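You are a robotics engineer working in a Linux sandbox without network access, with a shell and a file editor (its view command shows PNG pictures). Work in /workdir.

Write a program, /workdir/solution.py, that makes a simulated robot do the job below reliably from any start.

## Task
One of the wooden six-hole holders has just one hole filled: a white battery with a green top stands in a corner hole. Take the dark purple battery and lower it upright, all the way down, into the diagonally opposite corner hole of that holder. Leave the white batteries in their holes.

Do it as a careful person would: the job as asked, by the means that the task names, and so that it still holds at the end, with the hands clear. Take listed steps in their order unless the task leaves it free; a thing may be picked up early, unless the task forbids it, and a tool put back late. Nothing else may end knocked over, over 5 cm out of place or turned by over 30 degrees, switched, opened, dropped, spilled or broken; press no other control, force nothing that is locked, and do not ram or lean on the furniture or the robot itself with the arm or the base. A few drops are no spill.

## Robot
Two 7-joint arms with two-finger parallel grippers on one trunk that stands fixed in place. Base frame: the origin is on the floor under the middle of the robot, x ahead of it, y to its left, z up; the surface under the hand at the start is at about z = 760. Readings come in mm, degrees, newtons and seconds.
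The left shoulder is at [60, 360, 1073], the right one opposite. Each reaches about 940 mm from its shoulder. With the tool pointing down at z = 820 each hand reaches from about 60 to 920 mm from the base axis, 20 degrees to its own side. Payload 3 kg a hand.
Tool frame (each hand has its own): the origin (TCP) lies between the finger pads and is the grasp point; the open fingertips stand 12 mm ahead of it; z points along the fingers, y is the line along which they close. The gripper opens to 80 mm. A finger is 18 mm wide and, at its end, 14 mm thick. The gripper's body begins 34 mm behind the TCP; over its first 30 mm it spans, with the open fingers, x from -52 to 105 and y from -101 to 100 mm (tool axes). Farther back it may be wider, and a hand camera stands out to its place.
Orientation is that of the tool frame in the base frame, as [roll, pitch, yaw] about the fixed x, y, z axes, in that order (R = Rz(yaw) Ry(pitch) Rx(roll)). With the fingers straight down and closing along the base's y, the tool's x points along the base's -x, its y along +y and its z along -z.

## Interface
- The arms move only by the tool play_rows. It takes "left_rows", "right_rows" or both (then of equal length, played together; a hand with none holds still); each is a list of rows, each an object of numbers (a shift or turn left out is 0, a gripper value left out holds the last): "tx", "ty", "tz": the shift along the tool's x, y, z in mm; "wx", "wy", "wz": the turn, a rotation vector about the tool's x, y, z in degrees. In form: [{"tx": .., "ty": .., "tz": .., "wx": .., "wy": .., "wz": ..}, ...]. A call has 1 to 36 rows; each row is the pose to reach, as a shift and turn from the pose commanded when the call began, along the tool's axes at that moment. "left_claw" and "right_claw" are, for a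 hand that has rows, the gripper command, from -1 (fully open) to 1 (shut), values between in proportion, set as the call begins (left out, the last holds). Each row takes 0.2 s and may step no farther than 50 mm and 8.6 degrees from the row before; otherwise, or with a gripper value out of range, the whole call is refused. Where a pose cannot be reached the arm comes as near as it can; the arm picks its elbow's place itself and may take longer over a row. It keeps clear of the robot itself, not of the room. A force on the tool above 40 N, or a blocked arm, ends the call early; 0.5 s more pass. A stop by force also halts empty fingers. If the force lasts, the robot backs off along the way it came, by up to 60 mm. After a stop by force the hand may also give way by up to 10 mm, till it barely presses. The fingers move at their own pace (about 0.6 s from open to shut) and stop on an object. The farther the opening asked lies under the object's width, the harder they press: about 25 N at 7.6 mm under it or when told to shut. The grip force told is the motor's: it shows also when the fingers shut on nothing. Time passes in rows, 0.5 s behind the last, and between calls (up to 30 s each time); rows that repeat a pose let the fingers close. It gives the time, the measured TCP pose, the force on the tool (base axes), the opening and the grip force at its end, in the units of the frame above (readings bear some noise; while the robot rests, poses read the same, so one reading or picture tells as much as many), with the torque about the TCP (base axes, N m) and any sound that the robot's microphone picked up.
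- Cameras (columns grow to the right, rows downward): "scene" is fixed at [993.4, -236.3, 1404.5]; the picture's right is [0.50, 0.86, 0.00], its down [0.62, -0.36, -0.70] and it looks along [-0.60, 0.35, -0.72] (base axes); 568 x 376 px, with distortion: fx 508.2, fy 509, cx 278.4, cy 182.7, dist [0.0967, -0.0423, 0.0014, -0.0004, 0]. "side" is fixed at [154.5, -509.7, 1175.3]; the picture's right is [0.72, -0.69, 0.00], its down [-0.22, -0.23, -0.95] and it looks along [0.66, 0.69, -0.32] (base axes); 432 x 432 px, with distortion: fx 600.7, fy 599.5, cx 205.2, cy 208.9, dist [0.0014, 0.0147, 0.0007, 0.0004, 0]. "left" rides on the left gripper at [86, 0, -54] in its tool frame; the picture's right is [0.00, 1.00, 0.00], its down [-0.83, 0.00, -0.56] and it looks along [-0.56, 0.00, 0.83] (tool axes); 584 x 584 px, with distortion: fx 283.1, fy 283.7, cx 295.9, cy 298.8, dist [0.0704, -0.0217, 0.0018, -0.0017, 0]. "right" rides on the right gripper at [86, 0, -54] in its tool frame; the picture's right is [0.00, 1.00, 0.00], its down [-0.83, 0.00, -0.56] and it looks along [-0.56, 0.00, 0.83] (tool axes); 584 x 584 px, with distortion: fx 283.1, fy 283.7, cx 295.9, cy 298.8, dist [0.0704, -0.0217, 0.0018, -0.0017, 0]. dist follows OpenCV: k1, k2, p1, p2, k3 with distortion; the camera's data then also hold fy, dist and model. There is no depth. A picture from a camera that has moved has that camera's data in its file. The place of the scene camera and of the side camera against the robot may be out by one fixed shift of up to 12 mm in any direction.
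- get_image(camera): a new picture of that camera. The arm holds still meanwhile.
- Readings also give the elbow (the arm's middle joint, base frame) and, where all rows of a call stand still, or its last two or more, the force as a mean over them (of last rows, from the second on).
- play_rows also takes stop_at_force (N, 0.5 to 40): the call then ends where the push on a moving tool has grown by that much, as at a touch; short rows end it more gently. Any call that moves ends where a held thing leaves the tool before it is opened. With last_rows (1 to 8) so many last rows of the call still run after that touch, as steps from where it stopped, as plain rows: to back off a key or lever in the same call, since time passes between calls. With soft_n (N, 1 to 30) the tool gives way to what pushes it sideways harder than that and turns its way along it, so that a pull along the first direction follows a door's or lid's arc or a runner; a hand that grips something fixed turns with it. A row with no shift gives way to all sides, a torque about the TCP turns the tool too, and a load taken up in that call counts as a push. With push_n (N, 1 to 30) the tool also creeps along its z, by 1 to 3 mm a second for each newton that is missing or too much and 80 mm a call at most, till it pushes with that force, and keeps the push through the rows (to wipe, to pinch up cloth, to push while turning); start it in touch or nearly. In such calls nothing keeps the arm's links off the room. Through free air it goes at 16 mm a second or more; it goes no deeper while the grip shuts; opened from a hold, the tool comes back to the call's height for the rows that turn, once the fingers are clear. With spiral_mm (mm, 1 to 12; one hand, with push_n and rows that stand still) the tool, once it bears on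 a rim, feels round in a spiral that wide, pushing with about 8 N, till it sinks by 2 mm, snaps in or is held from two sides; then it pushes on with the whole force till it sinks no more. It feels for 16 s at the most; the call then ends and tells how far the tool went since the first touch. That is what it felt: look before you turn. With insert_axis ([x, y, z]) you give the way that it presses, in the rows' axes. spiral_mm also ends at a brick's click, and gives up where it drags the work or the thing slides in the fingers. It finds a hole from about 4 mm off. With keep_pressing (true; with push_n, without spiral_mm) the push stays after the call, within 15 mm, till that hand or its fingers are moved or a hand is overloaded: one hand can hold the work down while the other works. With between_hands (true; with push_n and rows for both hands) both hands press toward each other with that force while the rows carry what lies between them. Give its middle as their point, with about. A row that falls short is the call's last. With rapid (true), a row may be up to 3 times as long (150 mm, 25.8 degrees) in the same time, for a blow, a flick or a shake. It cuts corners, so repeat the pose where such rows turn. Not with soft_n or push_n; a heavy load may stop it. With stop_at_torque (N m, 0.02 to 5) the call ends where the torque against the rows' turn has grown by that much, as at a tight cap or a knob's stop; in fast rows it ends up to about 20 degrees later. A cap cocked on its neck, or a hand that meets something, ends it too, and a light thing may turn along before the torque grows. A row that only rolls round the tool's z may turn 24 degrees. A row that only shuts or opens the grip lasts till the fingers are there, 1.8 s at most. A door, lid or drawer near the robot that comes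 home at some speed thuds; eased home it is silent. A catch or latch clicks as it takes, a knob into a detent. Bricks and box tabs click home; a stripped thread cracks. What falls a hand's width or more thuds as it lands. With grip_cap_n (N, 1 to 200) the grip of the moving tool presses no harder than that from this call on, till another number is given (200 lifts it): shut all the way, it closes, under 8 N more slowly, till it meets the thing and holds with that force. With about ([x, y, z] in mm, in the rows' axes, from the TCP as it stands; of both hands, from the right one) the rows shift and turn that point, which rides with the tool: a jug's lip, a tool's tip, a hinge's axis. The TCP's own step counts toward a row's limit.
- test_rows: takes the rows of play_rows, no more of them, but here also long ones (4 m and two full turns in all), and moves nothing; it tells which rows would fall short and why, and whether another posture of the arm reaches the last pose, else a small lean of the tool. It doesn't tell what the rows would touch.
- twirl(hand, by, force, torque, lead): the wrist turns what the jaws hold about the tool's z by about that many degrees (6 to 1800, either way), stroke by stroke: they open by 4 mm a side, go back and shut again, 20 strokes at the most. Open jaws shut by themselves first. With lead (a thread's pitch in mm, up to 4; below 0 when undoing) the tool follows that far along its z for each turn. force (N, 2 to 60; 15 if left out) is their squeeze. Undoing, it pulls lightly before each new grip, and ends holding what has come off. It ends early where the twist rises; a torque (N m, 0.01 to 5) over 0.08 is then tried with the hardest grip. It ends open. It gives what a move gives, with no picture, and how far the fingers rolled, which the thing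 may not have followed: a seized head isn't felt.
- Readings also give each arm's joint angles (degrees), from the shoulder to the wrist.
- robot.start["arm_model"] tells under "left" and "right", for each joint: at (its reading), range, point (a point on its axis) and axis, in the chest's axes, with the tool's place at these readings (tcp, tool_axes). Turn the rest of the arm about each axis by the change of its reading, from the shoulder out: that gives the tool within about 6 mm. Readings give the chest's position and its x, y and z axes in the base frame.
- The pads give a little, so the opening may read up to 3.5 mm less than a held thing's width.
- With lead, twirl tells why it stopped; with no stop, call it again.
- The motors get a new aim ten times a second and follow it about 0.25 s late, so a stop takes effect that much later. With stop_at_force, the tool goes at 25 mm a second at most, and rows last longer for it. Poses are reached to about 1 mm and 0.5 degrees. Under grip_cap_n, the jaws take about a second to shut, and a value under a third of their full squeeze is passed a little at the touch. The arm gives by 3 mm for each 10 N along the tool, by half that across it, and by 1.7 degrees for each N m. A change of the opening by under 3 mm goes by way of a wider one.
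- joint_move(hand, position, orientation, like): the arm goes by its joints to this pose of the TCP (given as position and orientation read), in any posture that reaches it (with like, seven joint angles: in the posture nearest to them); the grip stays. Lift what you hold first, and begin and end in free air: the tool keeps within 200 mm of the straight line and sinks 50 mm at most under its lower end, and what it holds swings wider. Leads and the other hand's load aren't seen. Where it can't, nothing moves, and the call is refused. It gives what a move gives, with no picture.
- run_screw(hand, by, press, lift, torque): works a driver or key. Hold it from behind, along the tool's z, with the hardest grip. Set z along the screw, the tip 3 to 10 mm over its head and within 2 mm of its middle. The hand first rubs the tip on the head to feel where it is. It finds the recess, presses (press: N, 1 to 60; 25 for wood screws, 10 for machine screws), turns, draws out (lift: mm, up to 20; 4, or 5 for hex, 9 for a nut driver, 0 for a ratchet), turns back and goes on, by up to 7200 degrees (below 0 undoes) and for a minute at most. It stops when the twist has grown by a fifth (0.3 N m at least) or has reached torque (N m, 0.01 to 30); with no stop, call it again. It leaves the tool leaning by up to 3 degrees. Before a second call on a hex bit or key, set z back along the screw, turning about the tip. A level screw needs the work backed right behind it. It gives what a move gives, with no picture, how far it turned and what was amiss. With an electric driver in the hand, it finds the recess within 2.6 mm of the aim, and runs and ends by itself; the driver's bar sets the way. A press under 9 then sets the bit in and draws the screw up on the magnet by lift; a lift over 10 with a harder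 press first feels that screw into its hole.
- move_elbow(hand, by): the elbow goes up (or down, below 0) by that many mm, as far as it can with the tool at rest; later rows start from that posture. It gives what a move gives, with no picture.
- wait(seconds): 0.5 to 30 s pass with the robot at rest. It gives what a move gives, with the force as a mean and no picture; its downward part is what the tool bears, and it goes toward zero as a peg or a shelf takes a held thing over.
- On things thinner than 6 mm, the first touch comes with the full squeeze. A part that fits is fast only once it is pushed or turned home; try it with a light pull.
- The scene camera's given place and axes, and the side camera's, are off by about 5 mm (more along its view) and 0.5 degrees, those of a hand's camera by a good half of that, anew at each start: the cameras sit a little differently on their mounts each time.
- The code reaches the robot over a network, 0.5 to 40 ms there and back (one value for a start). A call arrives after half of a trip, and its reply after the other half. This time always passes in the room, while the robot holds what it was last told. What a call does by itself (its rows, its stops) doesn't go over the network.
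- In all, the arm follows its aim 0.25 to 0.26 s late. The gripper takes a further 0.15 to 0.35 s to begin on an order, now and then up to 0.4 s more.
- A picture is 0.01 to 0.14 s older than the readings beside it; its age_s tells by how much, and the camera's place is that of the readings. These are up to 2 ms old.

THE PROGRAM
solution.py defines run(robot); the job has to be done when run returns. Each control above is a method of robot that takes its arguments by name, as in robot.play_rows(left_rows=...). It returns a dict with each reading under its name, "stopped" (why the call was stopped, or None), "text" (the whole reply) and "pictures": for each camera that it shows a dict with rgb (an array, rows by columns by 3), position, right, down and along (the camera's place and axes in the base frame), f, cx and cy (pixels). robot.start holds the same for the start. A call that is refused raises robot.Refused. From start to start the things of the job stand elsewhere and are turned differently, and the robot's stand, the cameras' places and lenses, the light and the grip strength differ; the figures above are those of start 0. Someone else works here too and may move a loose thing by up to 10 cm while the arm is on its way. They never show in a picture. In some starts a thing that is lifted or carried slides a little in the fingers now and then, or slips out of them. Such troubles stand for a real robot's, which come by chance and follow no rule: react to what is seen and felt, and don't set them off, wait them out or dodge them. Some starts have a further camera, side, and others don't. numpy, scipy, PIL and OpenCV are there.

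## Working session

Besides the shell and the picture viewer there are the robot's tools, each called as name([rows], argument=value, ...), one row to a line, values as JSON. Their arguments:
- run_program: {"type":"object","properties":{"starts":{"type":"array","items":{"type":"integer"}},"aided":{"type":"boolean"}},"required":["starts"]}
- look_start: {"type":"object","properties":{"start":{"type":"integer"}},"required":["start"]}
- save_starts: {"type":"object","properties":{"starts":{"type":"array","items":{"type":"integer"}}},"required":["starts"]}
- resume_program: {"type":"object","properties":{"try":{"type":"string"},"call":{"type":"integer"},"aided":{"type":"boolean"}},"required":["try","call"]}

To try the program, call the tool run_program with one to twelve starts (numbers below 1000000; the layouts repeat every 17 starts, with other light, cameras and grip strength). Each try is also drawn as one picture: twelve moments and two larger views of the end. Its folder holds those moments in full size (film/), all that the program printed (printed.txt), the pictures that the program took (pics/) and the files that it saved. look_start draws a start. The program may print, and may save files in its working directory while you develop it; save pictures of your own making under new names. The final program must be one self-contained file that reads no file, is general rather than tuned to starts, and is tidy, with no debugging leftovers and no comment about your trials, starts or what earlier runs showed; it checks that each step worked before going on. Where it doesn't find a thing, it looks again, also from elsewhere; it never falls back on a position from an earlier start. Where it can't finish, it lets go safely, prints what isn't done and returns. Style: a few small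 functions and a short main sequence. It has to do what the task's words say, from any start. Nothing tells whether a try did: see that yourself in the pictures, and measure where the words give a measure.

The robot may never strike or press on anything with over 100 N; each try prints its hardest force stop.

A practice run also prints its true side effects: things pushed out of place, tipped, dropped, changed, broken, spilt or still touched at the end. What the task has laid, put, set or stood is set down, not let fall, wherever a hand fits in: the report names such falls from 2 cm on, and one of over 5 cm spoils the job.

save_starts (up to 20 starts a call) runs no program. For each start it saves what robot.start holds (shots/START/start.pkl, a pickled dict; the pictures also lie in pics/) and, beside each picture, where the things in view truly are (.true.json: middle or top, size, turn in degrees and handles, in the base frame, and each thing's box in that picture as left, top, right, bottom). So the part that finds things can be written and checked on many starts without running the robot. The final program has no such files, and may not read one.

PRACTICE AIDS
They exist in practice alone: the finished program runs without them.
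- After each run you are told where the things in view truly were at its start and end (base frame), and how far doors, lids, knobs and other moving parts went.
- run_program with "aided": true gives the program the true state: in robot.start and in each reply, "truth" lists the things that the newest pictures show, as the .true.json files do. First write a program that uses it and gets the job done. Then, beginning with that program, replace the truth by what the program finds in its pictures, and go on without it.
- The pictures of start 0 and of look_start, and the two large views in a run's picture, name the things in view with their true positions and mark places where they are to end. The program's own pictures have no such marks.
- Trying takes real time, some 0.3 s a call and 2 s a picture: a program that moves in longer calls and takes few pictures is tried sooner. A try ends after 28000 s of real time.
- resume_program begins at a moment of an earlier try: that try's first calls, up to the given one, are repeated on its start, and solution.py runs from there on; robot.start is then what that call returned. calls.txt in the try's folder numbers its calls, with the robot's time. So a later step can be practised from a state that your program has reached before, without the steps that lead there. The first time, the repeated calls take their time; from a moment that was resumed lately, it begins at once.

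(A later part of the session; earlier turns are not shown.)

run_program(starts=[51001,62114,73227,84340,95453,106566,217679,328792,439905,541018,652131,763244])

```text
start 51001: the program ran to its end; ended at 62 s after 35 calls; force stops 0; side effects: none; picture: runs/016_start51001/film.png
truly, at the start (base frame, mm): alkaline battery middle [840.0, -13.0, 816.0], turned -90.0 degrees; wooden battery holder front right hole top [824.0, -25.0, 763.0], turned -90.0 degrees; torch head middle [490.0, -300.0, 821.0], turned -90.0 degrees; torch button middle [478.0, -300.0, 786.0], slid to -0.0 (shut 0.0, open 2.0); pocket torch middle [490.0, -300.0, 785.0], turned -90.0 degrees; fourth label right end middle [527.0, -201.0, 760.0], turned to -0.0 degrees (shut -150.0, open 150.0); charger fourth spring contact middle [628.0, 405.0, 793.0], slid to -0.0 (shut 0.0, open 4.0); paper label middle [527.0, -178.0, 760.0], turned -90.0 degrees; fourth label left end middle [527.0, -156.0, 760.0], turned to -0.0 degrees (shut -150.0, open 150.0); tester button middle [511.0, 295.0, 781.0], slid to -0.0 (shut 0.0, open 2.0); rechargeable battery middle [490.0, -380.0, 788.0], turned 10.0 degrees; charger start button middle [594.0, 405.0, 787.0], slid to -0.0 (shut 0.0, open 2.0); first label left end middle [567.0, 198.0, 760.0], turned to -0.0 degrees (shut -150.0, open 150.0); tester first spring contact middle [501.0, 335.0, 787.0], slid to -0.0 (shut 0.0, open 4.0); charger third spring contact middle [628.0, 435.0, 793.0], slid to -0.0 (shut 0.0, open 4.0); paper label middle [567.0, 176.0, 760.0], turned -90.0 degrees
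truly, at the end (base frame, mm): alkaline battery middle [825.0, -25.0, 788.0], turned -90.0 degrees; wooden battery holder front right hole top [824.0, -25.0, 763.0], turned -90.0 degrees; torch head middle [490.0, -300.0, 821.0], turned -90.0 degrees; rechargeable battery middle [490.0, -380.0, 788.0], turned 10.0 degrees; tester first spring contact middle [501.0, 335.0, 787.0], slid to -0.0 (shut 0.0, open 4.0); rechargeable battery middle [490.0, -410.0, 788.0], turned 80.0 degrees; torch button middle [478.0, -300.0, 786.0], slid to -0.0 (shut 0.0, open 2.0); rechargeable battery middle [490.0, -440.0, 788.0], turned 150.0 degrees; pocket torch middle [490.0, -300.0, 785.0], turned -90.0 degrees; tester button middle [511.0, 295.0, 781.0], slid to -0.0 (shut 0.0, open 2.0); rechargeables rack middle [505.0, -410.0, 775.0], turned -90.0 degrees; zinc carbon battery middle [495.0, 408.0, 770.0], turned 90.0 degrees; battery tester middle [515.0, 315.0, 777.0], turned -90.0 degrees; small wooden box middle [495.0, 430.0, 776.0], turned -90.0 degrees; zinc carbon battery middle [495.0, 430.0, 770.0], turned -90.0 degrees; recycling tub lid middle [510.0, 560.0, 841.0], turned -90.0 degrees
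truly, parts that move: torch button slides from 0 (shut) to 2 (open) mm: -0 at the start, -0 to -0 on the way, -0 at the end; fourth label right end turns from -150 (shut) to 150 (open) degrees: -0 at the start, -0 to -0 on the way, -0 at the end; charger fourth spring contact slides from 0 (shut) to 4 (open) mm: -0 at the start, -0 to -0 on the way, -0 at the end; fourth label left end turns from -150 (shut) to 150 (open) degrees: -0 at the start, -0 to -0 on the way, -0 at the end; tester button slides from 0 (shut) to 2 (open) mm: -0 at the start, -0 to -0 on the way, -0 at the end; charger start button slides from 0 (shut) to 2 (open) mm: -0 at the start, -0 to -0 on the way, -0 at the end; first label left end turns from -150 (shut) to 150 (open) degrees: -0 at the start, -0 to -0 on the way, -0 at the end; tester first spring contact slides from 0 (shut) to 4 (open) mm: -0 at the start, -0 to -0 on the way, -0 at the end
Done: the purple battery is seated in the corner opposite the green-topped one.

start 62114: the program ran to its end; ended at 66 s after 43 calls; force stops 0; side effects: none; picture: runs/016_start62114/film.png
truly, at the start (base frame, mm): alkaline battery middle [778.0, 62.0, 816.0], turned -90.0 degrees; wooden battery holder front right hole top [762.0, 50.0, 763.0], turned -90.0 degrees; torch head middle [540.0, -300.0, 821.0], turned -90.0 degrees; tester button middle [561.0, 295.0, 781.0], slid to -0.0 (shut 0.0, open 2.0); tester first spring contact middle [551.0, 335.0, 787.0], slid to -0.0 (shut 0.0, open 4.0); paper label middle [577.0, -178.0, 760.0], turned -90.0 degrees; fourth label right end middle [577.0, -201.0, 760.0], turned to -0.0 degrees (shut -150.0, open 150.0); fourth label left end middle [577.0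, -156.0, 760.0], turned to -0.0 degrees (shut -150.0, open 150.0); battery tester middle [565.0, 315.0, 777.0], turned -90.0 degrees; torch button middle [528.0, -300.0, 786.0], slid to -0.0 (shut 0.0, open 2.0); pocket torch middle [540.0, -300.0, 785.0], turned -90.0 degrees; third label right end middle [574.0, -83.0, 760.0], turned to -0.0 degrees (shut -150.0, open 150.0); paper label middle [574.0, -60.0, 760.0], turned -90.0 degrees; zinc carbon battery middle [545.0, 408.0, 770.0], turned 90.0 degrees; third label left end middle [574.0, -38.0, 760.0], turned to -0.0 degrees (shut -150.0, open 150.0); first label left end middle [617.0, 198.0, 760.0], turned to -0.0 degrees (shut -150.0, open 150.0)
truly, at the end (base frame, mm): alkaline battery middle [762.0, 50.0, 788.0], turned -90.0 degrees; wooden battery holder front right hole top [761.0, 50.0, 763.0], turned -90.0 degrees; torch head middle [540.0, -300.0, 821.0], turned -90.0 degrees; rechargeable battery middle [540.0, -380.0, 788.0], turned 10.0 degrees; rechargeable battery middle [540.0, -410.0, 788.0], turned 80.0 degrees; torch button middle [528.0, -300.0, 786.0], slid to -0.0 (shut 0.0, open 2.0); rechargeable battery middle [540.0, -440.0, 788.0], turned 150.0 degrees; pocket torch middle [540.0, -300.0, 785.0], turned -90.0 degrees; tester button middle [561.0, 295.0, 781.0], slid to -0.0 (shut 0.0, open 2.0); rechargeables rack middle [555.0, -410.0, 775.0], turned -90.0 degrees; battery tester middle [565.0, 315.0, 777.0], turned -90.0 degrees; small wooden box middle [545.0, 430.0, 776.0], turned -90.0 degrees; zinc carbon battery middle [545.0, 430.0, 770.0], turned -90.0 degrees; recycling tub lid middle [560.0, 560.0, 841.0], turned -90.0 degrees; zinc carbon battery middle [545.0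, 452.0, 770.0], turned -90.0 degrees; charger start button middle [644.0, 405.0, 787.0], slid to -0.0 (shut 0.0, open 2.0)
truly, parts that move: tester button slides from 0 (shut) to 2 (open) mm: -0 at the start, -0 to -0 on the way, -0 at the end; tester first spring contact slides from 0 (shut) to 4 (open) mm: -0 at the start, -0 to -0 on the way, -0 at the end; fourth label right end turns from -150 (shut) to 150 (open) degrees: -0 at the start, -0 to -0 on the way, -0 at the end; fourth label left end turns from -150 (shut) to 150 (open) degrees: -0 at the start, -0 to -0 on the way, -0 at the end; torch button slides from 0 (shut) to 2 (open) mm: -0 at the start, -0 to -0 on the way, -0 at the end; third label right end turns from -150 (shut) to 150 (open) degrees: -0 at the start, -0 to -0 on the way, -0 at the end; third label left end turns from -150 (shut) to 150 (open) degrees: -0 at the start, -0 to -0 on the way, -0 at the end; first label left end turns from -150 (shut) to 150 (open) degrees: -0 at the start, -0 to -0 on the way, -0 at the end
Done: the purple battery is seated in the corner opposite the green-topped one.

start 73227: the program ran to its end; ended at 66 s after 41 calls; force stops 0; side effects: none; picture: runs/016_start73227/film.png
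truly, at the start (base frame, mm): alkaline battery middle [688.0, 37.0, 816.0], turned -90.0 degrees; wooden battery holder front right hole top [672.0, 25.0, 763.0], turned -90.0 degrees; torch head middle [490.0, -250.0, 821.0], turned -90.0 degrees; second label left end middle [524.0, 132.0, 760.0], turned to -0.0 degrees (shut -150.0, open 150.0); first label right end middle [567.0, 203.0, 760.0], turned to -0.0 degrees (shut -150.0, open 150.0); paper label middle [567.0, 226.0, 760.0], turned -90.0 degrees; paper label middle [524.0, 110.0, 760.0], turned -90.0 degrees; first label left end middle [567.0, 248.0, 760.0], turned to -0.0 degrees (shut -150.0, open 150.0); second label right end middle [524.0, 87.0, 760.0], turned to -0.0 degrees (shut -150.0, open 150.0); tester button middle [511.0, 345.0, 781.0], slid to -0.0 (shut 0.0, open 2.0); long wooden template middle [546.0, 50.0, 761.0], turned -90.0 degrees; pocket torch middle [490.0, -250.0, 785.0], turned -90.0 degrees; tester first spring contact middle [501.0, 385.0, 787.0], slid to -0.0 (shut 0.0, open 4.0); battery tester middle [515.0, 365.0, 777.0], turned -90.0 degrees; fourth label right end middle [527.0, -151.0, 760.0], turned to -0.0 degrees (shut -150.0, open 150.0); third label left end middle [524.0, 12.0, 760.0], turned to -0.0 degrees (shut -150.0, open 150.0)
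truly, at the end (base frame, mm): alkaline battery middle [672.0, 25.0, 788.0], turned -90.0 degrees; wooden battery holder front right hole top [672.0, 25.0, 763.0], turned -90.0 degrees; torch head middle [490.0, -250.0, 821.0], turned -90.0 degrees; rechargeable battery middle [490.0, -360.0, 788.0], turned 80.0 degrees; rechargeable battery middle [490.0, -330.0, 788.0], turned 10.0 degrees; rechargeable battery middle [490.0, -390.0, 788.0], turned 150.0 degrees; tester first spring contact middle [501.0, 385.0, 787.0], slid to -0.0 (shut 0.0, open 4.0); tester button middle [511.0, 345.0, 781.0], slid to -0.0 (shut 0.0, open 2.0); rechargeables rack middle [505.0, -360.0, 775.0], turned -90.0 degrees; battery tester middle [515.0, 365.0, 777.0], turned -90.0 degrees; torch button middle [478.0, -250.0, 786.0], slid to -0.0 (shut 0.0, open 2.0); pocket torch middle [490.0, -250.0, 785.0], turned -90.0 degrees; charger start button middle [594.0, 455.0, 787.0], slid to -0.0 (shut 0.0, open 2.0); small wooden box middle [495.0, 480.0, 776.0], turned -90.0 degrees; zinc carbon battery middle [495.0, 480.0, 770.0], turned -90.0 degrees; zinc carbon battery middle [495.0, 502.0, 770.0], turned -90.0 degrees
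truly, parts that move: second label left end turns from -150 (shut) to 150 (open) degrees: -0 at the start, -0 to -0 on the way, -0 at the end; first label right end turns from -150 (shut) to 150 (open) degrees: -0 at the start, -0 to -0 on the way, -0 at the end; first label left end turns from -150 (shut) to 150 (open) degrees: -0 at the start, -0 to -0 on the way, -0 at the end; second label right end turns from -150 (shut) to 150 (open) degrees: -0 at the start, -0 to -0 on the way, -0 at the end; tester button slides from 0 (shut) to 2 (open) mm: -0 at the start, -0 to -0 on the way, -0 at the end; tester first spring contact slides from 0 (shut) to 4 (open) mm: -0 at the start, -0 to -0 on the way, -0 at the end; fourth label right end turns from -150 (shut) to 150 (open) degrees: -0 at the start, -0 to -0 on the way, -0 at the end; third label left end turns from -150 (shut) to 150 (open) degrees: -0 at the start, -0 to -0 on the way, -0 at the end
Done: the purple battery is seated in the corner opposite the green-topped one.

start 84340: the program ran to its end; ended at 63 s after 37 calls; force stops 0; side effects: none; picture: runs/016_start84340/film.png
truly, at the start (base frame, mm): alkaline battery middle [728.0, -58.0, 816.0], turned -90.0 degrees; wooden battery holder front right hole top [712.0, -70.0, 763.0], turned -90.0 degrees; charger fourth spring contact middle [628.0, 405.0, 793.0], slid to -0.0 (shut 0.0, open 4.0); tester button middle [511.0, 295.0, 781.0], slid to -0.0 (shut 0.0, open 2.0); charger start button middle [594.0, 405.0, 787.0], slid to -0.0 (shut 0.0, open 2.0); first label left end middle [567.0, 198.0, 760.0], turned to -0.0 degrees (shut -150.0, open 150.0); battery tester middle [515.0, 315.0, 777.0], turned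 -90.0 degrees; paper label middle [567.0, 176.0, 760.0], turned -90.0 degrees; charger third spring contact middle [628.0, 435.0, 793.0], slid to -0.0 (shut 0.0, open 4.0); torch head middle [490.0, -300.0, 821.0], turned -90.0 degrees; first label right end middle [567.0, 154.0, 760.0], turned to -0.0 degrees (shut -150.0, open 150.0); charger second spring contact middle [628.0, 465.0, 793.0], slid to -0.0 (shut 0.0, open 4.0); battery charger middle [630.0, 450.0, 780.0], turned -90.0 degrees; zinc carbon battery middle [495.0, 408.0, 770.0], turned 90.0 degrees; charger first spring contact middle [628.0, 495.0, 793.0], slid to -0.0 (shut 0.0, open 4.0); pocket torch middle [490.0, -300.0, 785.0], turned -90.0 degrees
truly, at the end (base frame, mm): alkaline battery middle [711.0, -70.0, 788.0], turned -90.0 degrees; wooden battery holder front right hole top [711.0, -70.0, 763.0], turned -90.0 degrees; torch head middle [490.0, -300.0, 821.0], turned -90.0 degrees; rechargeable battery middle [490.0, -380.0, 788.0], turned 10.0 degrees; rechargeable battery middle [490.0, -410.0, 788.0], turned 80.0 degrees; torch button middle [478.0, -300.0, 786.0], slid to -0.0 (shut 0.0, open 2.0); rechargeable battery middle [490.0, -440.0, 788.0], turned 150.0 degrees; pocket torch middle [490.0, -300.0, 785.0], turned -90.0 degrees; tester button middle [511.0, 295.0, 781.0], slid to -0.0 (shut 0.0, open 2.0); rechargeables rack middle [505.0, -410.0, 775.0], turned -90.0 degrees; battery tester middle [515.0, 315.0, 777.0], turned -90.0 degrees; zinc carbon battery middle [495.0, 408.0, 770.0], turned 90.0 degrees; small wooden box middle [495.0, 430.0, 776.0], turned -90.0 degrees; zinc carbon battery middle [495.0, 430.0, 770.0], turned -90.0 degrees; recycling tub lid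 middle [510.0, 560.0, 841.0], turned -90.0 degrees; charger start button middle [594.0, 405.0, 787.0], slid to -0.0 (shut 0.0, open 2.0)
truly, parts that move: charger fourth spring contact slides from 0 (shut) to 4 (open) mm: -0 at the start, -0 to -0 on the way, -0 at the end; tester button slides from 0 (shut) to 2 (open) mm: -0 at the start, -0 to -0 on the way, -0 at the end; charger start button slides from 0 (shut) to 2 (open) mm: -0 at the start, -0 to -0 on the way, -0 at the end; first label left end turns from -150 (shut) to 150 (open) degrees: -0 at the start, -0 to -0 on the way, -0 at the end; charger third spring contact slides from 0 (shut) to 4 (open) mm: -0 at the start, -0 to -0 on the way, -0 at the end; first label right end turns from -150 (shut) to 150 (open) degrees: -0 at the start, -0 to -0 on the way, -0 at the end; charger second spring contact slides from 0 (shut) to 4 (open) mm: -0 at the start, -0 to -0 on the way, -0 at the end; charger first spring contact slides from 0 (shut) to 4 (open) mm: -0 at the start, -0 to -0 on the way, -0 at the end
Done: the purple battery is seated in the corner opposite the green-topped one.

start 95453: the program ran to its end; ended at 60 s after 35 calls; force stops 0; side effects: none; picture: runs/016_start95453/film.png
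truly, at the start (base frame, mm): alkaline battery middle [728.0, 90.0, 816.0], turned -90.0 degrees; wooden battery holder front right hole top [712.0, 78.0, 763.0], turned -90.0 degrees; torch head middle [490.0, -300.0, 821.0], turned -90.0 degrees; square wooden frame middle [724.0, -173.0, 761.0], turned -90.0 degrees; fourth label right end middle [527.0, -201.0, 760.0], turned to -0.0 degrees (shut -150.0, open 150.0); paper label middle [527.0, -178.0, 760.0], turned -90.0 degrees; motor rig first spring contact middle [654.0, -392.0, 775.0], slid to -0.0 (shut 0.0, open 4.0); fourth label left end middle [527.0, -156.0, 760.0], turned to -0.0 degrees (shut -150.0, open 150.0); pocket torch middle [490.0, -300.0, 785.0], turned -90.0 degrees; torch button middle [478.0, -300.0, 786.0], slid to -0.0 (shut 0.0, open 2.0); tester first spring contact middle [501.0, 335.0, 787.0], slid to -0.0 (shut 0.0, open 4.0); tester button middle [511.0, 295.0, 781.0], slid to -0.0 (shut 0.0, open 2.0); motor rig second spring contact middle [706.0, -422.0, 775.0], slid to -0.0 (shut 0.0, open 4.0); battery tester middle [515.0, 315.0, 777.0], turned -90.0 degrees; rechargeable battery middle [490.0, -380.0, 788.0], turned 10.0 degrees; third label right end middle [524.0, -83.0, 760.0], turned to -0.0 degrees (shut -150.0, open 150.0)
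truly, at the end (base frame, mm): alkaline battery middle [712.0, 78.0, 788.0], turned -89.0 degrees; wooden battery holder front right hole top [712.0, 78.0, 763.0], turned -90.0 degrees; torch head middle [490.0, -300.0, 821.0], turned -90.0 degrees; rechargeable battery middle [490.0, -380.0, 788.0], turned 10.0 degrees; rechargeable battery middle [490.0, -410.0, 788.0], turned 80.0 degrees; torch button middle [478.0, -300.0, 786.0], slid to -0.0 (shut 0.0, open 2.0); rechargeable battery middle [490.0, -440.0, 788.0], turned 150.0 degrees; pocket torch middle [490.0, -300.0, 785.0], turned -90.0 degrees; tester button middle [511.0, 295.0, 781.0], slid to -0.0 (shut 0.0, open 2.0); rechargeables rack middle [505.0, -410.0, 775.0], turned -90.0 degrees; battery tester middle [515.0, 315.0, 777.0], turned -90.0 degrees; small wooden box middle [495.0, 430.0, 776.0], turned -90.0 degrees; recycling tub lid middle [510.0, 560.0, 841.0], turned -90.0 degrees; zinc carbon battery middle [495.0, 430.0, 770.0], turned -90.0 degrees; charger start button middle [594.0, 405.0, 787.0], slid to -0.0 (shut 0.0, open 2.0); zinc carbon battery middle [495.0, 452.0, 770.0], turned -90.0 degrees
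truly, parts that move: fourth label right end turns from -150 (shut) to 150 (open) degrees: -0 at the start, -0 to -0 on the way, -0 at the end; motor rig first spring contact slides from 0 (shut) to 4 (open) mm: -0 at the start, -0 to -0 on the way, -0 at the end; fourth label left end turns from -150 (shut) to 150 (open) degrees: -0 at the start, -0 to -0 on the way, -0 at the end; torch button slides from 0 (shut) to 2 (open) mm: -0 at the start, -0 to -0 on the way, -0 at the end; tester first spring contact slides from 0 (shut) to 4 (open) mm: -0 at the start, -0 to -0 on the way, -0 at the end; tester button slides from 0 (shut) to 2 (open) mm: -0 at the start, -0 to -0 on the way, -0 at the end; motor rig second spring contact slides from 0 (shut) to 4 (open) mm: -0 at the start, -0 to -0 on the way, -0 at the end; third label right end turns from -150 (shut) to 150 (open) degrees: -0 at the start, -0 to -0 on the way, -0 at the end
Done: the purple battery is seated in the corner opposite the green-topped one.

start 106566: the program ran to its end; ended at 62 s after 35 calls; force stops 0; side effects: none; picture: runs/016_start106566/film.png
truly, at the start (base frame, mm): alkaline battery middle [849.0, -63.0, 816.0], turned -90.0 degrees; wooden battery holder front right hole top [833.0, -75.0, 763.0], turned -90.0 degrees; torch head middle [490.0, -350.0, 821.0], turned -90.0 degrees; torch button middle [478.0, -350.0, 786.0], slid to -0.0 (shut 0.0, open 2.0); pocket torch middle [490.0, -350.0, 785.0], turned -90.0 degrees; rechargeable battery middle [490.0, -430.0, 788.0], turned 10.0 degrees; rechargeable battery middle [490.0, -460.0, 788.0], turned 80.0 degrees; first label left end middle [567.0, 148.0, 760.0], turned to -0.0 degrees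 (shut -150.0, open 150.0); paper label middle [567.0, 126.0, 760.0], turned -90.0 degrees; first label right end middle [567.0, 103.0, 760.0], turned to -0.0 degrees (shut -150.0, open 150.0); fourth label right end middle [527.0, -251.0, 760.0], turned to -0.0 degrees (shut -150.0, open 150.0); tester button middle [511.0, 245.0, 781.0], slid to -0.0 (shut 0.0, open 2.0); rechargeables rack middle [505.0, -460.0, 775.0], turned -90.0 degrees; rechargeable battery middle [490.0, -490.0, 788.0], turned 150.0 degrees; paper label middle [527.0, -228.0, 760.0], turned -90.0 degrees; tester first spring contact middle [501.0, 285.0, 787.0], slid to -0.0 (shut 0.0, open 4.0)
truly, at the end (base frame, mm): alkaline battery middle [833.0, -76.0, 788.0], turned -90.0 degrees; wooden battery holder front right hole top [833.0, -76.0, 763.0], turned -90.0 degrees; torch head middle [490.0, -350.0, 821.0], turned -90.0 degrees; recycling tub lid middle [510.0, 510.0, 841.0], turned -90.0 degrees; torch button middle [478.0, -350.0, 786.0], slid to -0.0 (shut 0.0, open 2.0); pocket torch middle [490.0, -350.0, 785.0], turned -90.0 degrees; rechargeable battery middle [490.0, -430.0, 788.0], turned 10.0 degrees; tester first spring contact middle [501.0, 285.0, 787.0], slid to -0.0 (shut 0.0, open 4.0); rechargeable battery middle [490.0, -460.0, 788.0], turned 80.0 degrees; small wooden box middle [495.0, 380.0, 776.0], turned -90.0 degrees; zinc carbon battery middle [495.0, 358.0, 770.0], turned 90.0 degrees; zinc carbon battery middle [495.0, 380.0, 770.0], turned -90.0 degrees; zinc carbon battery middle [495.0, 402.0, 770.0], turned -90.0 degrees; charger start button middle [594.0, 355.0, 787.0], slid to -0.0 (shut 0.0, open 2.0); rechargeable battery middle [490.0, -490.0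, 788.0], turned 150.0 degrees; tester button middle [511.0, 245.0, 781.0], slid to -0.0 (shut 0.0, open 2.0)
truly, parts that move: torch button slides from 0 (shut) to 2 (open) mm: -0 at the start, -0 to -0 on the way, -0 at the end; first label left end turns from -150 (shut) to 150 (open) degrees: -0 at the start, -0 to -0 on the way, -0 at the end; first label right end turns from -150 (shut) to 150 (open) degrees: -0 at the start, -0 to -0 on the way, -0 at the end; fourth label right end turns from -150 (shut) to 150 (open) degrees: -0 at the start, -0 to -0 on the way, -0 at the end; tester button slides from 0 (shut) to 2 (open) mm: -0 at the start, -0 to -0 on the way, -0 at the end; tester first spring contact slides from 0 (shut) to 4 (open) mm: -0 at the start, -0 to -0 on the way, -0 at the end; charger start button slides from 0 (shut) to 2 (open) mm: -0 at the start, -0 to -0 on the way, -0 at the end; charger fourth spring contact slides from 0 (shut) to 4 (open) mm: -0 at the start, -0 to -0 on the way, -0 at the end
Done: the purple battery is seated in the corner opposite the green-topped one.

start 217679: the program ran to its end; ended at 64 s after 43 calls; force stops 0; side effects: none; picture: runs/016_start217679/film.png
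truly, at the start (base frame, mm): alkaline battery middle [728.0, 122.0, 816.0], turned -90.0 degrees; wooden battery holder front right hole top [712.0, 110.0, 763.0], turned -90.0 degrees; torch head middle [490.0, -300.0, 821.0], turned -90.0 degrees; paper label middle [527.0, -178.0, 760.0], turned -90.0 degrees; fourth label left end middle [527.0, -156.0, 760.0], turned to -0.0 degrees (shut -150.0, open 150.0); fourth label right end middle [527.0, -201.0, 760.0], turned to -0.0 degrees (shut -150.0, open 150.0); torch button middle [478.0, -300.0, 786.0], slid to -0.0 (shut 0.0, open 2.0); pocket torch middle [490.0, -300.0, 785.0], turned -90.0 degrees; third label right end middle [524.0, -83.0, 760.0], turned to -0.0 degrees (shut -150.0, open 150.0); paper label middle [524.0, -60.0, 760.0], turned -90.0 degrees; third label left end middle [524.0, -38.0, 760.0], turned to -0.0 degrees (shut -150.0, open 150.0); tester first spring contact middle [501.0, 335.0, 787.0], slid to -0.0 (shut 0.0, open 4.0); tester button middle [511.0, 295.0, 781.0], slid to -0.0 (shut 0.0, open 2.0); battery tester middle [515.0, 315.0, 777.0], turned -90.0 degrees; rechargeable battery middle [490.0, -380.0, 788.0], turned 10.0 degrees; long wooden template middle [546.0, 0.0, 761.0], turned -90.0 degrees
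truly, at the end (base frame, mm): alkaline battery middle [712.0, 111.0, 788.0], turned -90.0 degrees; wooden battery holder front right hole top [712.0, 110.0, 763.0], turned -90.0 degrees; torch head middle [490.0, -300.0, 821.0], turned -90.0 degrees; rechargeable battery middle [490.0, -380.0, 788.0], turned 10.0 degrees; rechargeable battery middle [490.0, -410.0, 788.0], turned 80.0 degrees; torch button middle [478.0, -300.0, 786.0], slid to -0.0 (shut 0.0, open 2.0); rechargeable battery middle [490.0, -440.0, 788.0], turned 150.0 degrees; pocket torch middle [490.0, -300.0, 785.0], turned -90.0 degrees; tester button middle [511.0, 295.0, 781.0], slid to -0.0 (shut 0.0, open 2.0); rechargeables rack middle [505.0, -410.0, 775.0], turned -90.0 degrees; battery tester middle [515.0, 315.0, 777.0], turned -90.0 degrees; small wooden box middle [495.0, 430.0, 776.0], turned -90.0 degrees; zinc carbon battery middle [495.0, 430.0, 770.0], turned -90.0 degrees; recycling tub lid middle [510.0, 560.0, 841.0], turned -90.0 degrees; charger start button middle [594.0, 405.0, 787.0], slid to -0.0 (shut 0.0, open 2.0); zinc carbon battery middle [495.0, 452.0, 770.0], turned -90.0 degrees
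truly, parts that move: fourth label left end turns from -150 (shut) to 150 (open) degrees: -0 at the start, -0 to -0 on the way, -0 at the end; fourth label right end turns from -150 (shut) to 150 (open) degrees: -0 at the start, -0 to -0 on the way, -0 at the end; torch button slides from 0 (shut) to 2 (open) mm: -0 at the start, -0 to -0 on the way, -0 at the end; third label right end turns from -150 (shut) to 150 (open) degrees: -0 at the start, -0 to -0 on the way, -0 at the end; third label left end turns from -150 (shut) to 150 (open) degrees: -0 at the start, -0 to -0 on the way, -0 at the end; tester first spring contact slides from 0 (shut) to 4 (open) mm: -0 at the start, -0 to -0 on the way, -0 at the end; tester button slides from 0 (shut) to 2 (open) mm: -0 at the start, -0 to -0 on the way, -0 at the end; charger start button slides from 0 (shut) to 2 (open) mm: -0 at the start, -0 to -0 on the way, -0 at the end
Done: the purple battery is seated in the corner opposite the green-topped one.

start 328792: the program ran to its end; ended at 62 s after 35 calls; force stops 0; side effects: none; picture: runs/016_start328792/film.png
truly, at the start (base frame, mm): alkaline battery middle [813.0, -63.0, 816.0], turned -90.0 degrees; wooden battery holder front right hole top [797.0, -75.0, 763.0], turned -90.0 degrees; tester button middle [511.0, 245.0, 781.0], slid to -0.0 (shut 0.0, open 2.0); first label left end middle [567.0, 148.0, 760.0], turned to -0.0 degrees (shut -150.0, open 150.0); torch head middle [490.0, -350.0, 821.0], turned -90.0 degrees; paper label middle [567.0, 126.0, 760.0], turned -90.0 degrees; tester first spring contact middle [501.0, 285.0, 787.0], slid to -0.0 (shut 0.0, open 4.0); battery tester middle [515.0, 265.0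, 777.0], turned -90.0 degrees; first label right end middle [567.0, 104.0, 760.0], turned to -0.0 degrees (shut -150.0, open 150.0); charger fourth spring contact middle [628.0, 355.0, 793.0], slid to -0.0 (shut 0.0, open 4.0); charger start button middle [594.0, 355.0, 787.0], slid to -0.0 (shut 0.0, open 2.0); pocket torch middle [490.0, -350.0, 785.0], turned -90.0 degrees; charger third spring contact middle [628.0, 385.0, 793.0], slid to -0.0 (shut 0.0, open 4.0); second label left end middle [524.0, 32.0, 760.0], turned to -0.0 degrees (shut -150.0, open 150.0); rechargeable battery middle [490.0, -430.0, 788.0], turned 10.0 degrees; fourth label right end middle [527.0, -251.0, 760.0], turned to -0.0 degrees (shut -150.0, open 150.0)
truly, at the end (base frame, mm): alkaline battery middle [797.0, -76.0, 788.0], turned -90.0 degrees; wooden battery holder front right hole top [797.0, -75.0, 763.0], turned -90.0 degrees; torch head middle [490.0, -350.0, 821.0], turned -90.0 degrees; recycling tub lid middle [510.0, 510.0, 841.0], turned -90.0 degrees; torch button middle [478.0, -350.0, 786.0], slid to -0.0 (shut 0.0, open 2.0); pocket torch middle [490.0, -350.0, 785.0], turned -90.0 degrees; rechargeable battery middle [490.0, -430.0, 788.0], turned 10.0 degrees; tester first spring contact middle [501.0, 285.0, 787.0], slid to -0.0 (shut 0.0, open 4.0); small wooden box middle [495.0, 380.0, 776.0], turned -90.0 degrees; zinc carbon battery middle [495.0, 358.0, 770.0], turned 90.0 degrees; rechargeable battery middle [490.0, -460.0, 788.0], turned 80.0 degrees; zinc carbon battery middle [495.0, 380.0, 770.0], turned -90.0 degrees; zinc carbon battery middle [495.0, 402.0, 770.0], turned -90.0 degrees; charger start button middle [594.0, 355.0, 787.0], slid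 to -0.0 (shut 0.0, open 2.0); rechargeable battery middle [490.0, -490.0, 788.0], turned 150.0 degrees; tester button middle [511.0, 245.0, 781.0], slid to -0.0 (shut 0.0, open 2.0)
truly, parts that move: tester button slides from 0 (shut) to 2 (open) mm: -0 at the start, -0 to -0 on the way, -0 at the end; first label left end turns from -150 (shut) to 150 (open) degrees: -0 at the start, -0 to -0 on the way, -0 at the end; tester first spring contact slides from 0 (shut) to 4 (open) mm: -0 at the start, -0 to -0 on the way, -0 at the end; first label right end turns from -150 (shut) to 150 (open) degrees: -0 at the start, -0 to -0 on the way, -0 at the end; charger fourth spring contact slides from 0 (shut) to 4 (open) mm: -0 at the start, -0 to -0 on the way, -0 at the end; charger start button slides from 0 (shut) to 2 (open) mm: -0 at the start, -0 to -0 on the way, -0 at the end; charger third spring contact slides from 0 (shut) to 4 (open) mm: -0 at the start, -0 to -0 on the way, -0 at the end; second label left end turns from -150 (shut) to 150 (open) degrees: -0 at the start, -0 to -0 on the way, -0 at the end
Done: the purple battery is seated in the corner opposite the green-topped one.

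start 439905: the program ran to its end; ended at 61 s after 35 calls; force stops 0; side effects: none; picture: runs/016_start439905/film.png
truly, at the start (base frame, mm): alkaline battery middle [778.0, 62.0, 816.0], turned -90.0 degrees; wooden battery holder front right hole top [762.0, 50.0, 763.0], turned -90.0 degrees; torch head middle [540.0, -300.0, 821.0], turned -90.0 degrees; tester button middle [561.0, 295.0, 781.0], slid to -0.0 (shut 0.0, open 2.0); torch button middle [528.0, -300.0, 786.0], slid to -0.0 (shut 0.0, open 2.0); fourth label right end middle [577.0, -201.0, 760.0], turned to -0.0 degrees (shut -150.0, open 150.0); tester first spring contact middle [551.0, 335.0, 787.0], slid to -0.0 (shut 0.0, open 4.0); paper label middle [577.0, -178.0, 760.0], turned -90.0 degrees; pocket torch middle [540.0, -300.0, 785.0], turned -90.0 degrees; fourth label left end middle [577.0, -156.0, 760.0], turned to -0.0 degrees (shut -150.0, open 150.0); battery tester middle [565.0, 315.0, 777.0], turned -90.0 degrees; first label left end middle [617.0, 198.0, 760.0], turned to -0.0 degrees (shut -150.0, open 150.0); paper label middle [617.0, 176.0, 760.0], turned -90.0 degrees; first label right end middle [617.0, 154.0, 760.0], turned to -0.0 degrees (shut -150.0, open 150.0); third label right end middle [574.0, -83.0, 760.0], turned to -0.0 degrees (shut -150.0, open 150.0); second label left end middle [574.0, 82.0, 760.0], turned to -0.0 degrees (shut -150.0, open 150.0)
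truly, at the end (base frame, mm): alkaline battery middle [762.0, 50.0, 788.0], turned -90.0 degrees; wooden battery holder front right hole top [762.0, 50.0, 763.0], turned -90.0 degrees; torch head middle [540.0, -300.0, 821.0], turned -90.0 degrees; rechargeable battery middle [540.0, -380.0, 788.0], turned 10.0 degrees; rechargeable battery middle [540.0, -410.0, 788.0], turned 80.0 degrees; torch button middle [528.0, -300.0, 786.0], slid to -0.0 (shut 0.0, open 2.0); rechargeable battery middle [540.0, -440.0, 788.0], turned 150.0 degrees; pocket torch middle [540.0, -300.0, 785.0], turned -90.0 degrees; tester button middle [561.0, 295.0, 781.0], slid to -0.0 (shut 0.0, open 2.0); rechargeables rack middle [555.0, -410.0, 775.0], turned -90.0 degrees; battery tester middle [565.0, 315.0, 777.0], turned -90.0 degrees; small wooden box middle [545.0, 430.0, 776.0], turned -90.0 degrees; zinc carbon battery middle [545.0, 430.0, 770.0], turned -90.0 degrees; recycling tub lid middle [560.0, 560.0, 841.0], turned -90.0 degrees; zinc carbon battery middle [545.0, 452.0, 770.0], turned -90.0 degrees; charger start button middle [644.0, 405.0, 787.0], slid to -0.0 (shut 0.0, open 2.0)
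truly, parts that move: tester button slides from 0 (shut) to 2 (open) mm: -0 at the start, -0 to -0 on the way, -0 at the end; torch button slides from 0 (shut) to 2 (open) mm: -0 at the start, -0 to -0 on the way, -0 at the end; fourth label right end turns from -150 (shut) to 150 (open) degrees: -0 at the start, -0 to -0 on the way, -0 at the end; tester first spring contact slides from 0 (shut) to 4 (open) mm: -0 at the start, -0 to -0 on the way, -0 at the end; fourth label left end turns from -150 (shut) to 150 (open) degrees: -0 at the start, -0 to -0 on the way, -0 at the end; first label left end turns from -150 (shut) to 150 (open) degrees: -0 at the start, -0 to -0 on the way, -0 at the end; first label right end turns from -150 (shut) to 150 (open) degrees: -0 at the start, -0 to -0 on the way, -0 at the end; third label right end turns from -150 (shut) to 150 (open) degrees: -0 at the start, -0 to -0 on the way, -0 at the end
Done: the purple battery is seated in the corner opposite the green-topped one.

start 541018: the program ran to its end; ended at 64 s after 37 calls; force stops 0; side effects: none; picture: runs/016_start541018/film.png
truly, at the start (base frame, mm): alkaline battery middle [849.0, -63.0, 816.0], turned -90.0 degrees; wooden battery holder front right hole top [833.0, -75.0, 763.0], turned -90.0 degrees; torch head middle [490.0, -350.0, 821.0], turned -90.0 degrees; torch button middle [478.0, -350.0, 786.0], slid to -0.0 (shut 0.0, open 2.0); fourth label right end middle [527.0, -251.0, 760.0], turned to -0.0 degrees (shut -150.0, open 150.0); pocket torch middle [490.0, -350.0, 785.0], turned -90.0 degrees; paper label middle [527.0, -228.0, 760.0], turned -90.0 degrees; fourth label left end middle [527.0, -206.0, 760.0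], turned to -0.0 degrees (shut -150.0, open 150.0); first label left end middle [567.0, 148.0, 760.0], turned to -0.0 degrees (shut -150.0, open 150.0); paper label middle [567.0, 126.0, 760.0], turned -90.0 degrees; first label right end middle [567.0, 103.0, 760.0], turned to -0.0 degrees (shut -150.0, open 150.0); charger fourth spring contact middle [628.0, 355.0, 793.0], slid to -0.0 (shut 0.0, open 4.0); rechargeable battery middle [490.0, -430.0, 788.0], turned 10.0 degrees; tester button middle [511.0, 245.0, 781.0], slid to -0.0 (shut 0.0, open 2.0); third label right end middle [524.0, -133.0, 760.0], turned to -0.0 degrees (shut -150.0, open 150.0); charger start button middle [594.0, 355.0, 787.0], slid to -0.0 (shut 0.0, open 2.0)
truly, at the end (base frame, mm): alkaline battery middle [834.0, -75.0, 788.0], turned -90.0 degrees; wooden battery holder front right hole top [833.0, -75.0, 763.0], turned -90.0 degrees; torch head middle [490.0, -350.0, 821.0], turned -90.0 degrees; recycling tub lid middle [510.0, 510.0, 841.0], turned -90.0 degrees; torch button middle [478.0, -350.0, 786.0], slid to -0.0 (shut 0.0, open 2.0); pocket torch middle [490.0, -350.0, 785.0], turned -90.0 degrees; rechargeable battery middle [490.0, -430.0, 788.0], turned 10.0 degrees; tester first spring contact middle [501.0, 285.0, 787.0], slid to -0.0 (shut 0.0, open 4.0); small wooden box middle [495.0, 380.0, 776.0], turned -90.0 degrees; zinc carbon battery middle [495.0, 358.0, 770.0], turned 90.0 degrees; zinc carbon battery middle [495.0, 380.0, 770.0], turned -90.0 degrees; rechargeable battery middle [490.0, -460.0, 788.0], turned 80.0 degrees; zinc carbon battery middle [495.0, 402.0, 770.0], turned -90.0 degrees; charger start button middle [594.0, 355.0, 787.0],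 slid to -0.0 (shut 0.0, open 2.0); rechargeable battery middle [490.0, -490.0, 788.0], turned 150.0 degrees; tester button middle [511.0, 245.0, 781.0], slid to -0.0 (shut 0.0, open 2.0)
truly, parts that move: torch button slides from 0 (shut) to 2 (open) mm: -0 at the start, -0 to -0 on the way, -0 at the end; fourth label right end turns from -150 (shut) to 150 (open) degrees: -0 at the start, -0 to -0 on the way, -0 at the end; fourth label left end turns from -150 (shut) to 150 (open) degrees: -0 at the start, -0 to -0 on the way, -0 at the end; first label left end turns from -150 (shut) to 150 (open) degrees: -0 at the start, -0 to -0 on the way, -0 at the end; first label right end turns from -150 (shut) to 150 (open) degrees: -0 at the start, -0 to -0 on the way, -0 at the end; charger fourth spring contact slides from 0 (shut) to 4 (open) mm: -0 at the start, -0 to -0 on the way, -0 at the end; tester button slides from 0 (shut) to 2 (open) mm: -0 at the start, -0 to -0 on the way, -0 at the end; third label right end turns from -150 (shut) to 150 (open) degrees: -0 at the start, -0 to -0 on the way, -0 at the end
Done: the purple battery is seated in the corner opposite the green-topped one.

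start 652131: the program ran to its end; ended at 68 s after 43 calls; force stops 0; side effects: none; picture: runs/016_start652131/film.png
truly, at the start (base frame, mm): alkaline battery middle [728.0, 122.0, 816.0], turned -90.0 degrees; wooden battery holder front right hole top [712.0, 110.0, 763.0], turned -90.0 degrees; tester first spring contact middle [501.0, 335.0, 787.0], slid to -0.0 (shut 0.0, open 4.0); tester button middle [511.0, 295.0, 781.0], slid to -0.0 (shut 0.0, open 2.0); torch head middle [490.0, -300.0, 821.0], turned -90.0 degrees; battery tester middle [515.0, 315.0, 777.0], turned -90.0 degrees; zinc carbon battery middle [495.0, 408.0, 770.0], turned 90.0 degrees; charger start button middle [594.0, 405.0, 787.0], slid to -0.0 (shut 0.0, open 2.0); small wooden box middle [495.0, 430.0, 776.0], turned -90.0 degrees; zinc carbon battery middle [495.0, 430.0, 770.0], turned -90.0 degrees; fourth label left end middle [527.0, -156.0, 760.0], turned to -0.0 degrees (shut -150.0, open 150.0); zinc carbon battery middle [495.0, 452.0, 770.0], turned -90.0 degrees; paper label middle [527.0, -178.0, 760.0], turned -90.0 degrees; fourth label right end middle [527.0, -201.0, 760.0], turned to -0.0 degrees (shut -150.0, open 150.0); recycling tub lid middle [510.0, 560.0, 841.0], turned -90.0 degrees; third label right end middle [524.0, -83.0, 760.0], turned to -0.0 degrees (shut -150.0, open 150.0)
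truly, at the end (base frame, mm): alkaline battery middle [711.0, 110.0, 788.0], turned -89.0 degrees; wooden battery holder front right hole top [711.0, 110.0, 763.0], turned -90.0 degrees; torch head middle [490.0, -300.0, 821.0], turned -90.0 degrees; rechargeable battery middle [490.0, -380.0, 788.0], turned 10.0 degrees; rechargeable battery middle [490.0, -410.0, 788.0], turned 80.0 degrees; torch button middle [478.0, -300.0, 786.0], slid to -0.0 (shut 0.0, open 2.0); rechargeable battery middle [490.0, -440.0, 788.0], turned 150.0 degrees; pocket torch middle [490.0, -300.0, 785.0], turned -90.0 degrees; tester button middle [511.0, 295.0, 781.0], slid to -0.0 (shut 0.0, open 2.0); rechargeables rack middle [505.0, -410.0, 775.0], turned -90.0 degrees; battery tester middle [515.0, 315.0, 777.0], turned -90.0 degrees; small wooden box middle [495.0, 430.0, 776.0], turned -90.0 degrees; recycling tub lid middle [510.0, 560.0, 841.0], turned -90.0 degrees; charger start button middle [594.0, 405.0, 787.0], slid to -0.0 (shut 0.0, open 2.0); zinc carbon battery middle [495.0, 452.0, 770.0], turned -90.0 degrees; battery charger middle [630.0, 450.0, 780.0], turned -90.0 degrees
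truly, parts that move: tester first spring contact slides from 0 (shut) to 4 (open) mm: -0 at the start, -0 to -0 on the way, -0 at the end; tester button slides from 0 (shut) to 2 (open) mm: -0 at the start, -0 to -0 on the way, -0 at the end; charger start button slides from 0 (shut) to 2 (open) mm: -0 at the start, -0 to -0 on the way, -0 at the end; fourth label left end turns from -150 (shut) to 150 (open) degrees: -0 at the start, -0 to -0 on the way, -0 at the end; fourth label right end turns from -150 (shut) to 150 (open) degrees: -0 at the start, -0 to -0 on the way, -0 at the end; third label right end turns from -150 (shut) to 150 (open) degrees: -0 at the start, -0 to -0 on the way, -0 at the end; torch button slides from 0 (shut) to 2 (open) mm: -0 at the start, -0 to -0 on the way, -0 at the end; first label right end turns from -150 (shut) to 150 (open) degrees: -0 at the start, -0 to -0 on the way, -0 at the end
Done: the purple battery is seated in the corner opposite the green-topped one.

start 763244: the program ran to its end; ended at 76 s after 51 calls; force stops 0; side effects: none; picture: runs/016_start763244/film.png
truly, at the start (base frame, mm): alkaline battery middle [813.0, -63.0, 816.0], turned -90.0 degrees; wooden battery holder front right hole top [797.0, -75.0, 763.0], turned -90.0 degrees; torch head middle [490.0, -350.0, 821.0], turned -90.0 degrees; torch button middle [478.0, -350.0, 786.0], slid to -0.0 (shut 0.0, open 2.0); pocket torch middle [490.0, -350.0, 785.0], turned -90.0 degrees; rechargeable battery middle [490.0, -430.0, 788.0], turned 10.0 degrees; fourth label right end middle [527.0, -251.0, 760.0], turned to -0.0 degrees (shut -150.0, open 150.0); rechargeable battery middle [490.0, -460.0, 788.0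], turned 80.0 degrees; paper label middle [527.0, -228.0, 760.0], turned -90.0 degrees; fourth label left end middle [527.0, -206.0, 760.0], turned to -0.0 degrees (shut -150.0, open 150.0); rechargeables rack middle [505.0, -460.0, 775.0], turned -90.0 degrees; rechargeable battery middle [490.0, -490.0, 788.0], turned 150.0 degrees; tester button middle [511.0, 245.0, 781.0], slid to -0.0 (shut 0.0, open 2.0); charger fourth spring contact middle [628.0, 355.0, 793.0], slid to -0.0 (shut 0.0, open 4.0); first label left end middle [567.0, 148.0, 760.0], turned to -0.0 degrees (shut -150.0, open 150.0); tester first spring contact middle [501.0, 285.0, 787.0], slid to -0.0 (shut 0.0, open 4.0)
truly, at the end (base frame, mm): alkaline battery middle [797.0, -75.0, 788.0], turned -92.0 degrees; wooden battery holder front right hole top [797.0, -74.0, 763.0], turned -90.0 degrees; torch head middle [490.0, -350.0, 821.0], turned -90.0 degrees; recycling tub lid middle [510.0, 510.0, 841.0], turned -90.0 degrees; torch button middle [478.0, -350.0, 786.0], slid to -0.0 (shut 0.0, open 2.0); pocket torch middle [490.0, -350.0, 785.0], turned -90.0 degrees; rechargeable battery middle [490.0, -430.0, 788.0], turned 10.0 degrees; tester first spring contact middle [501.0, 285.0, 787.0], slid to -0.0 (shut 0.0, open 4.0); rechargeable battery middle [490.0, -460.0, 788.0], turned 80.0 degrees; small wooden box middle [495.0, 380.0, 776.0], turned -90.0 degrees; zinc carbon battery middle [495.0, 358.0, 770.0], turned 90.0 degrees; zinc carbon battery middle [495.0, 380.0, 770.0], turned -90.0 degrees; zinc carbon battery middle [495.0, 402.0, 770.0], turned -90.0 degrees; charger start button middle [594.0, 355.0, 787.0], slid to -0.0 (shut 0.0, open 2.0); rechargeable battery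 middle [490.0, -490.0, 788.0], turned 150.0 degrees; tester button middle [511.0, 245.0, 781.0], slid to -0.0 (shut 0.0, open 2.0)
truly, parts that move: torch button slides from 0 (shut) to 2 (open) mm: -0 at the start, -0 to -0 on the way, -0 at the end; fourth label right end turns from -150 (shut) to 150 (open) degrees: -0 at the start, -0 to -0 on the way, -0 at the end; fourth label left end turns from -150 (shut) to 150 (open) degrees: -0 at the start, -0 to -0 on the way, -0 at the end; tester button slides from 0 (shut) to 2 (open) mm: -0 at the start, -0 to -0 on the way, -0 at the end; charger fourth spring contact slides from 0 (shut) to 4 (open) mm: -0 at the start, -0 to -0 on the way, -0 at the end; first label left end turns from -150 (shut) to 150 (open) degrees: -0 at the start, -0 to -0 on the way, -0 at the end; tester first spring contact slides from 0 (shut) to 4 (open) mm: -0 at the start, -0 to -0 on the way, -0 at the end; third label left end turns from -150 (shut) to 150 (open) degrees: -0 at the start, -0 to -0 on the way, -0 at the end
Done: the purple battery is seated in the corner opposite the green-topped one.
```

```bash
cd /workdir && ls runs/016_start763244 runs/016_start763244/pics | head -60; sed -n 1,60p runs/016_start763244/calls.txt | cut -c1-170
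```

```text
runs/016_start763244:
calls.txt
film
film.png
pics
printed.txt
solution.py

runs/016_start763244/pics:
000_left.json
000_left.png
000_right.json
000_right.png
000_scene.json
000_scene.png
000_side.json
000_side.png
004_right.json
004_right.png
006_right.json
006_right.png
009_right.json
009_right.png
011_right.json
011_right.png
016_right.json
016_right.png
018_right.json
018_right.png
022_right.json
022_right.png
024_right.json
024_right.png
027_right.json
027_right.png
029_right.json
029_right.png
031_right.json
031_right.png
034_right.json
034_right.png
036_right.json
036_right.png
038_right.json
038_right.png
040_right.json
040_right.png
043_right.json
043_right.png
052_right.json
052_right.png
055_right.json
055_right.png
057_right.json
057_right.png
060_right.json
060_right.png
1 3.2 s play_rows
2 6.8 s play_rows
3 6.8 s get_image
4 10.5 s play_rows
5 10.6 s get_image
6 13.3 s play_rows
7 13.4 s get_image
8 16.6 s play_rows
9 16.6 s get_image
10 20.3 s play_rows
11 21.3 s play_rows
12 22.6 s play_rows
13 22.6 s get_image
14 24.8 s play_rows
15 24.9 s get_image
16 27.1 s play_rows
17 28.2 s play_rows
18 28.2 s get_image
19 30.4 s play_rows
20 30.4 s get_image
21 33.0 s play_rows
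22 33.1 s get_image
23 34.6 s play_rows
24 34.6 s get_image
25 35.9 s play_rows
26 36.0 s get_image
27 38.6 s play_rows
28 38.7 s get_image
29 40.1 s play_rows
30 40.2 s get_image
31 41.5 s play_rows
32 41.5 s get_image
33 42.9 s play_rows
34 42.9 s get_image
35 44.2 s play_rows
36 44.3 s get_image
37 51.3 s play_rows
38 53.3 s play_rows
39 55.8 s play_rows
40 58.3 s play_rows
41 59.3 s play_rows
42 60.4 s play_rows
43 60.5 s get_image
44 63.6 s play_rows
45 63.7 s get_image
46 66.5 s play_rows
47 66.5 s get_image
48 70.1 s play_rows
49 70.1 s get_image
50 72.3 s play_rows
51 76.0 s play_rows
```

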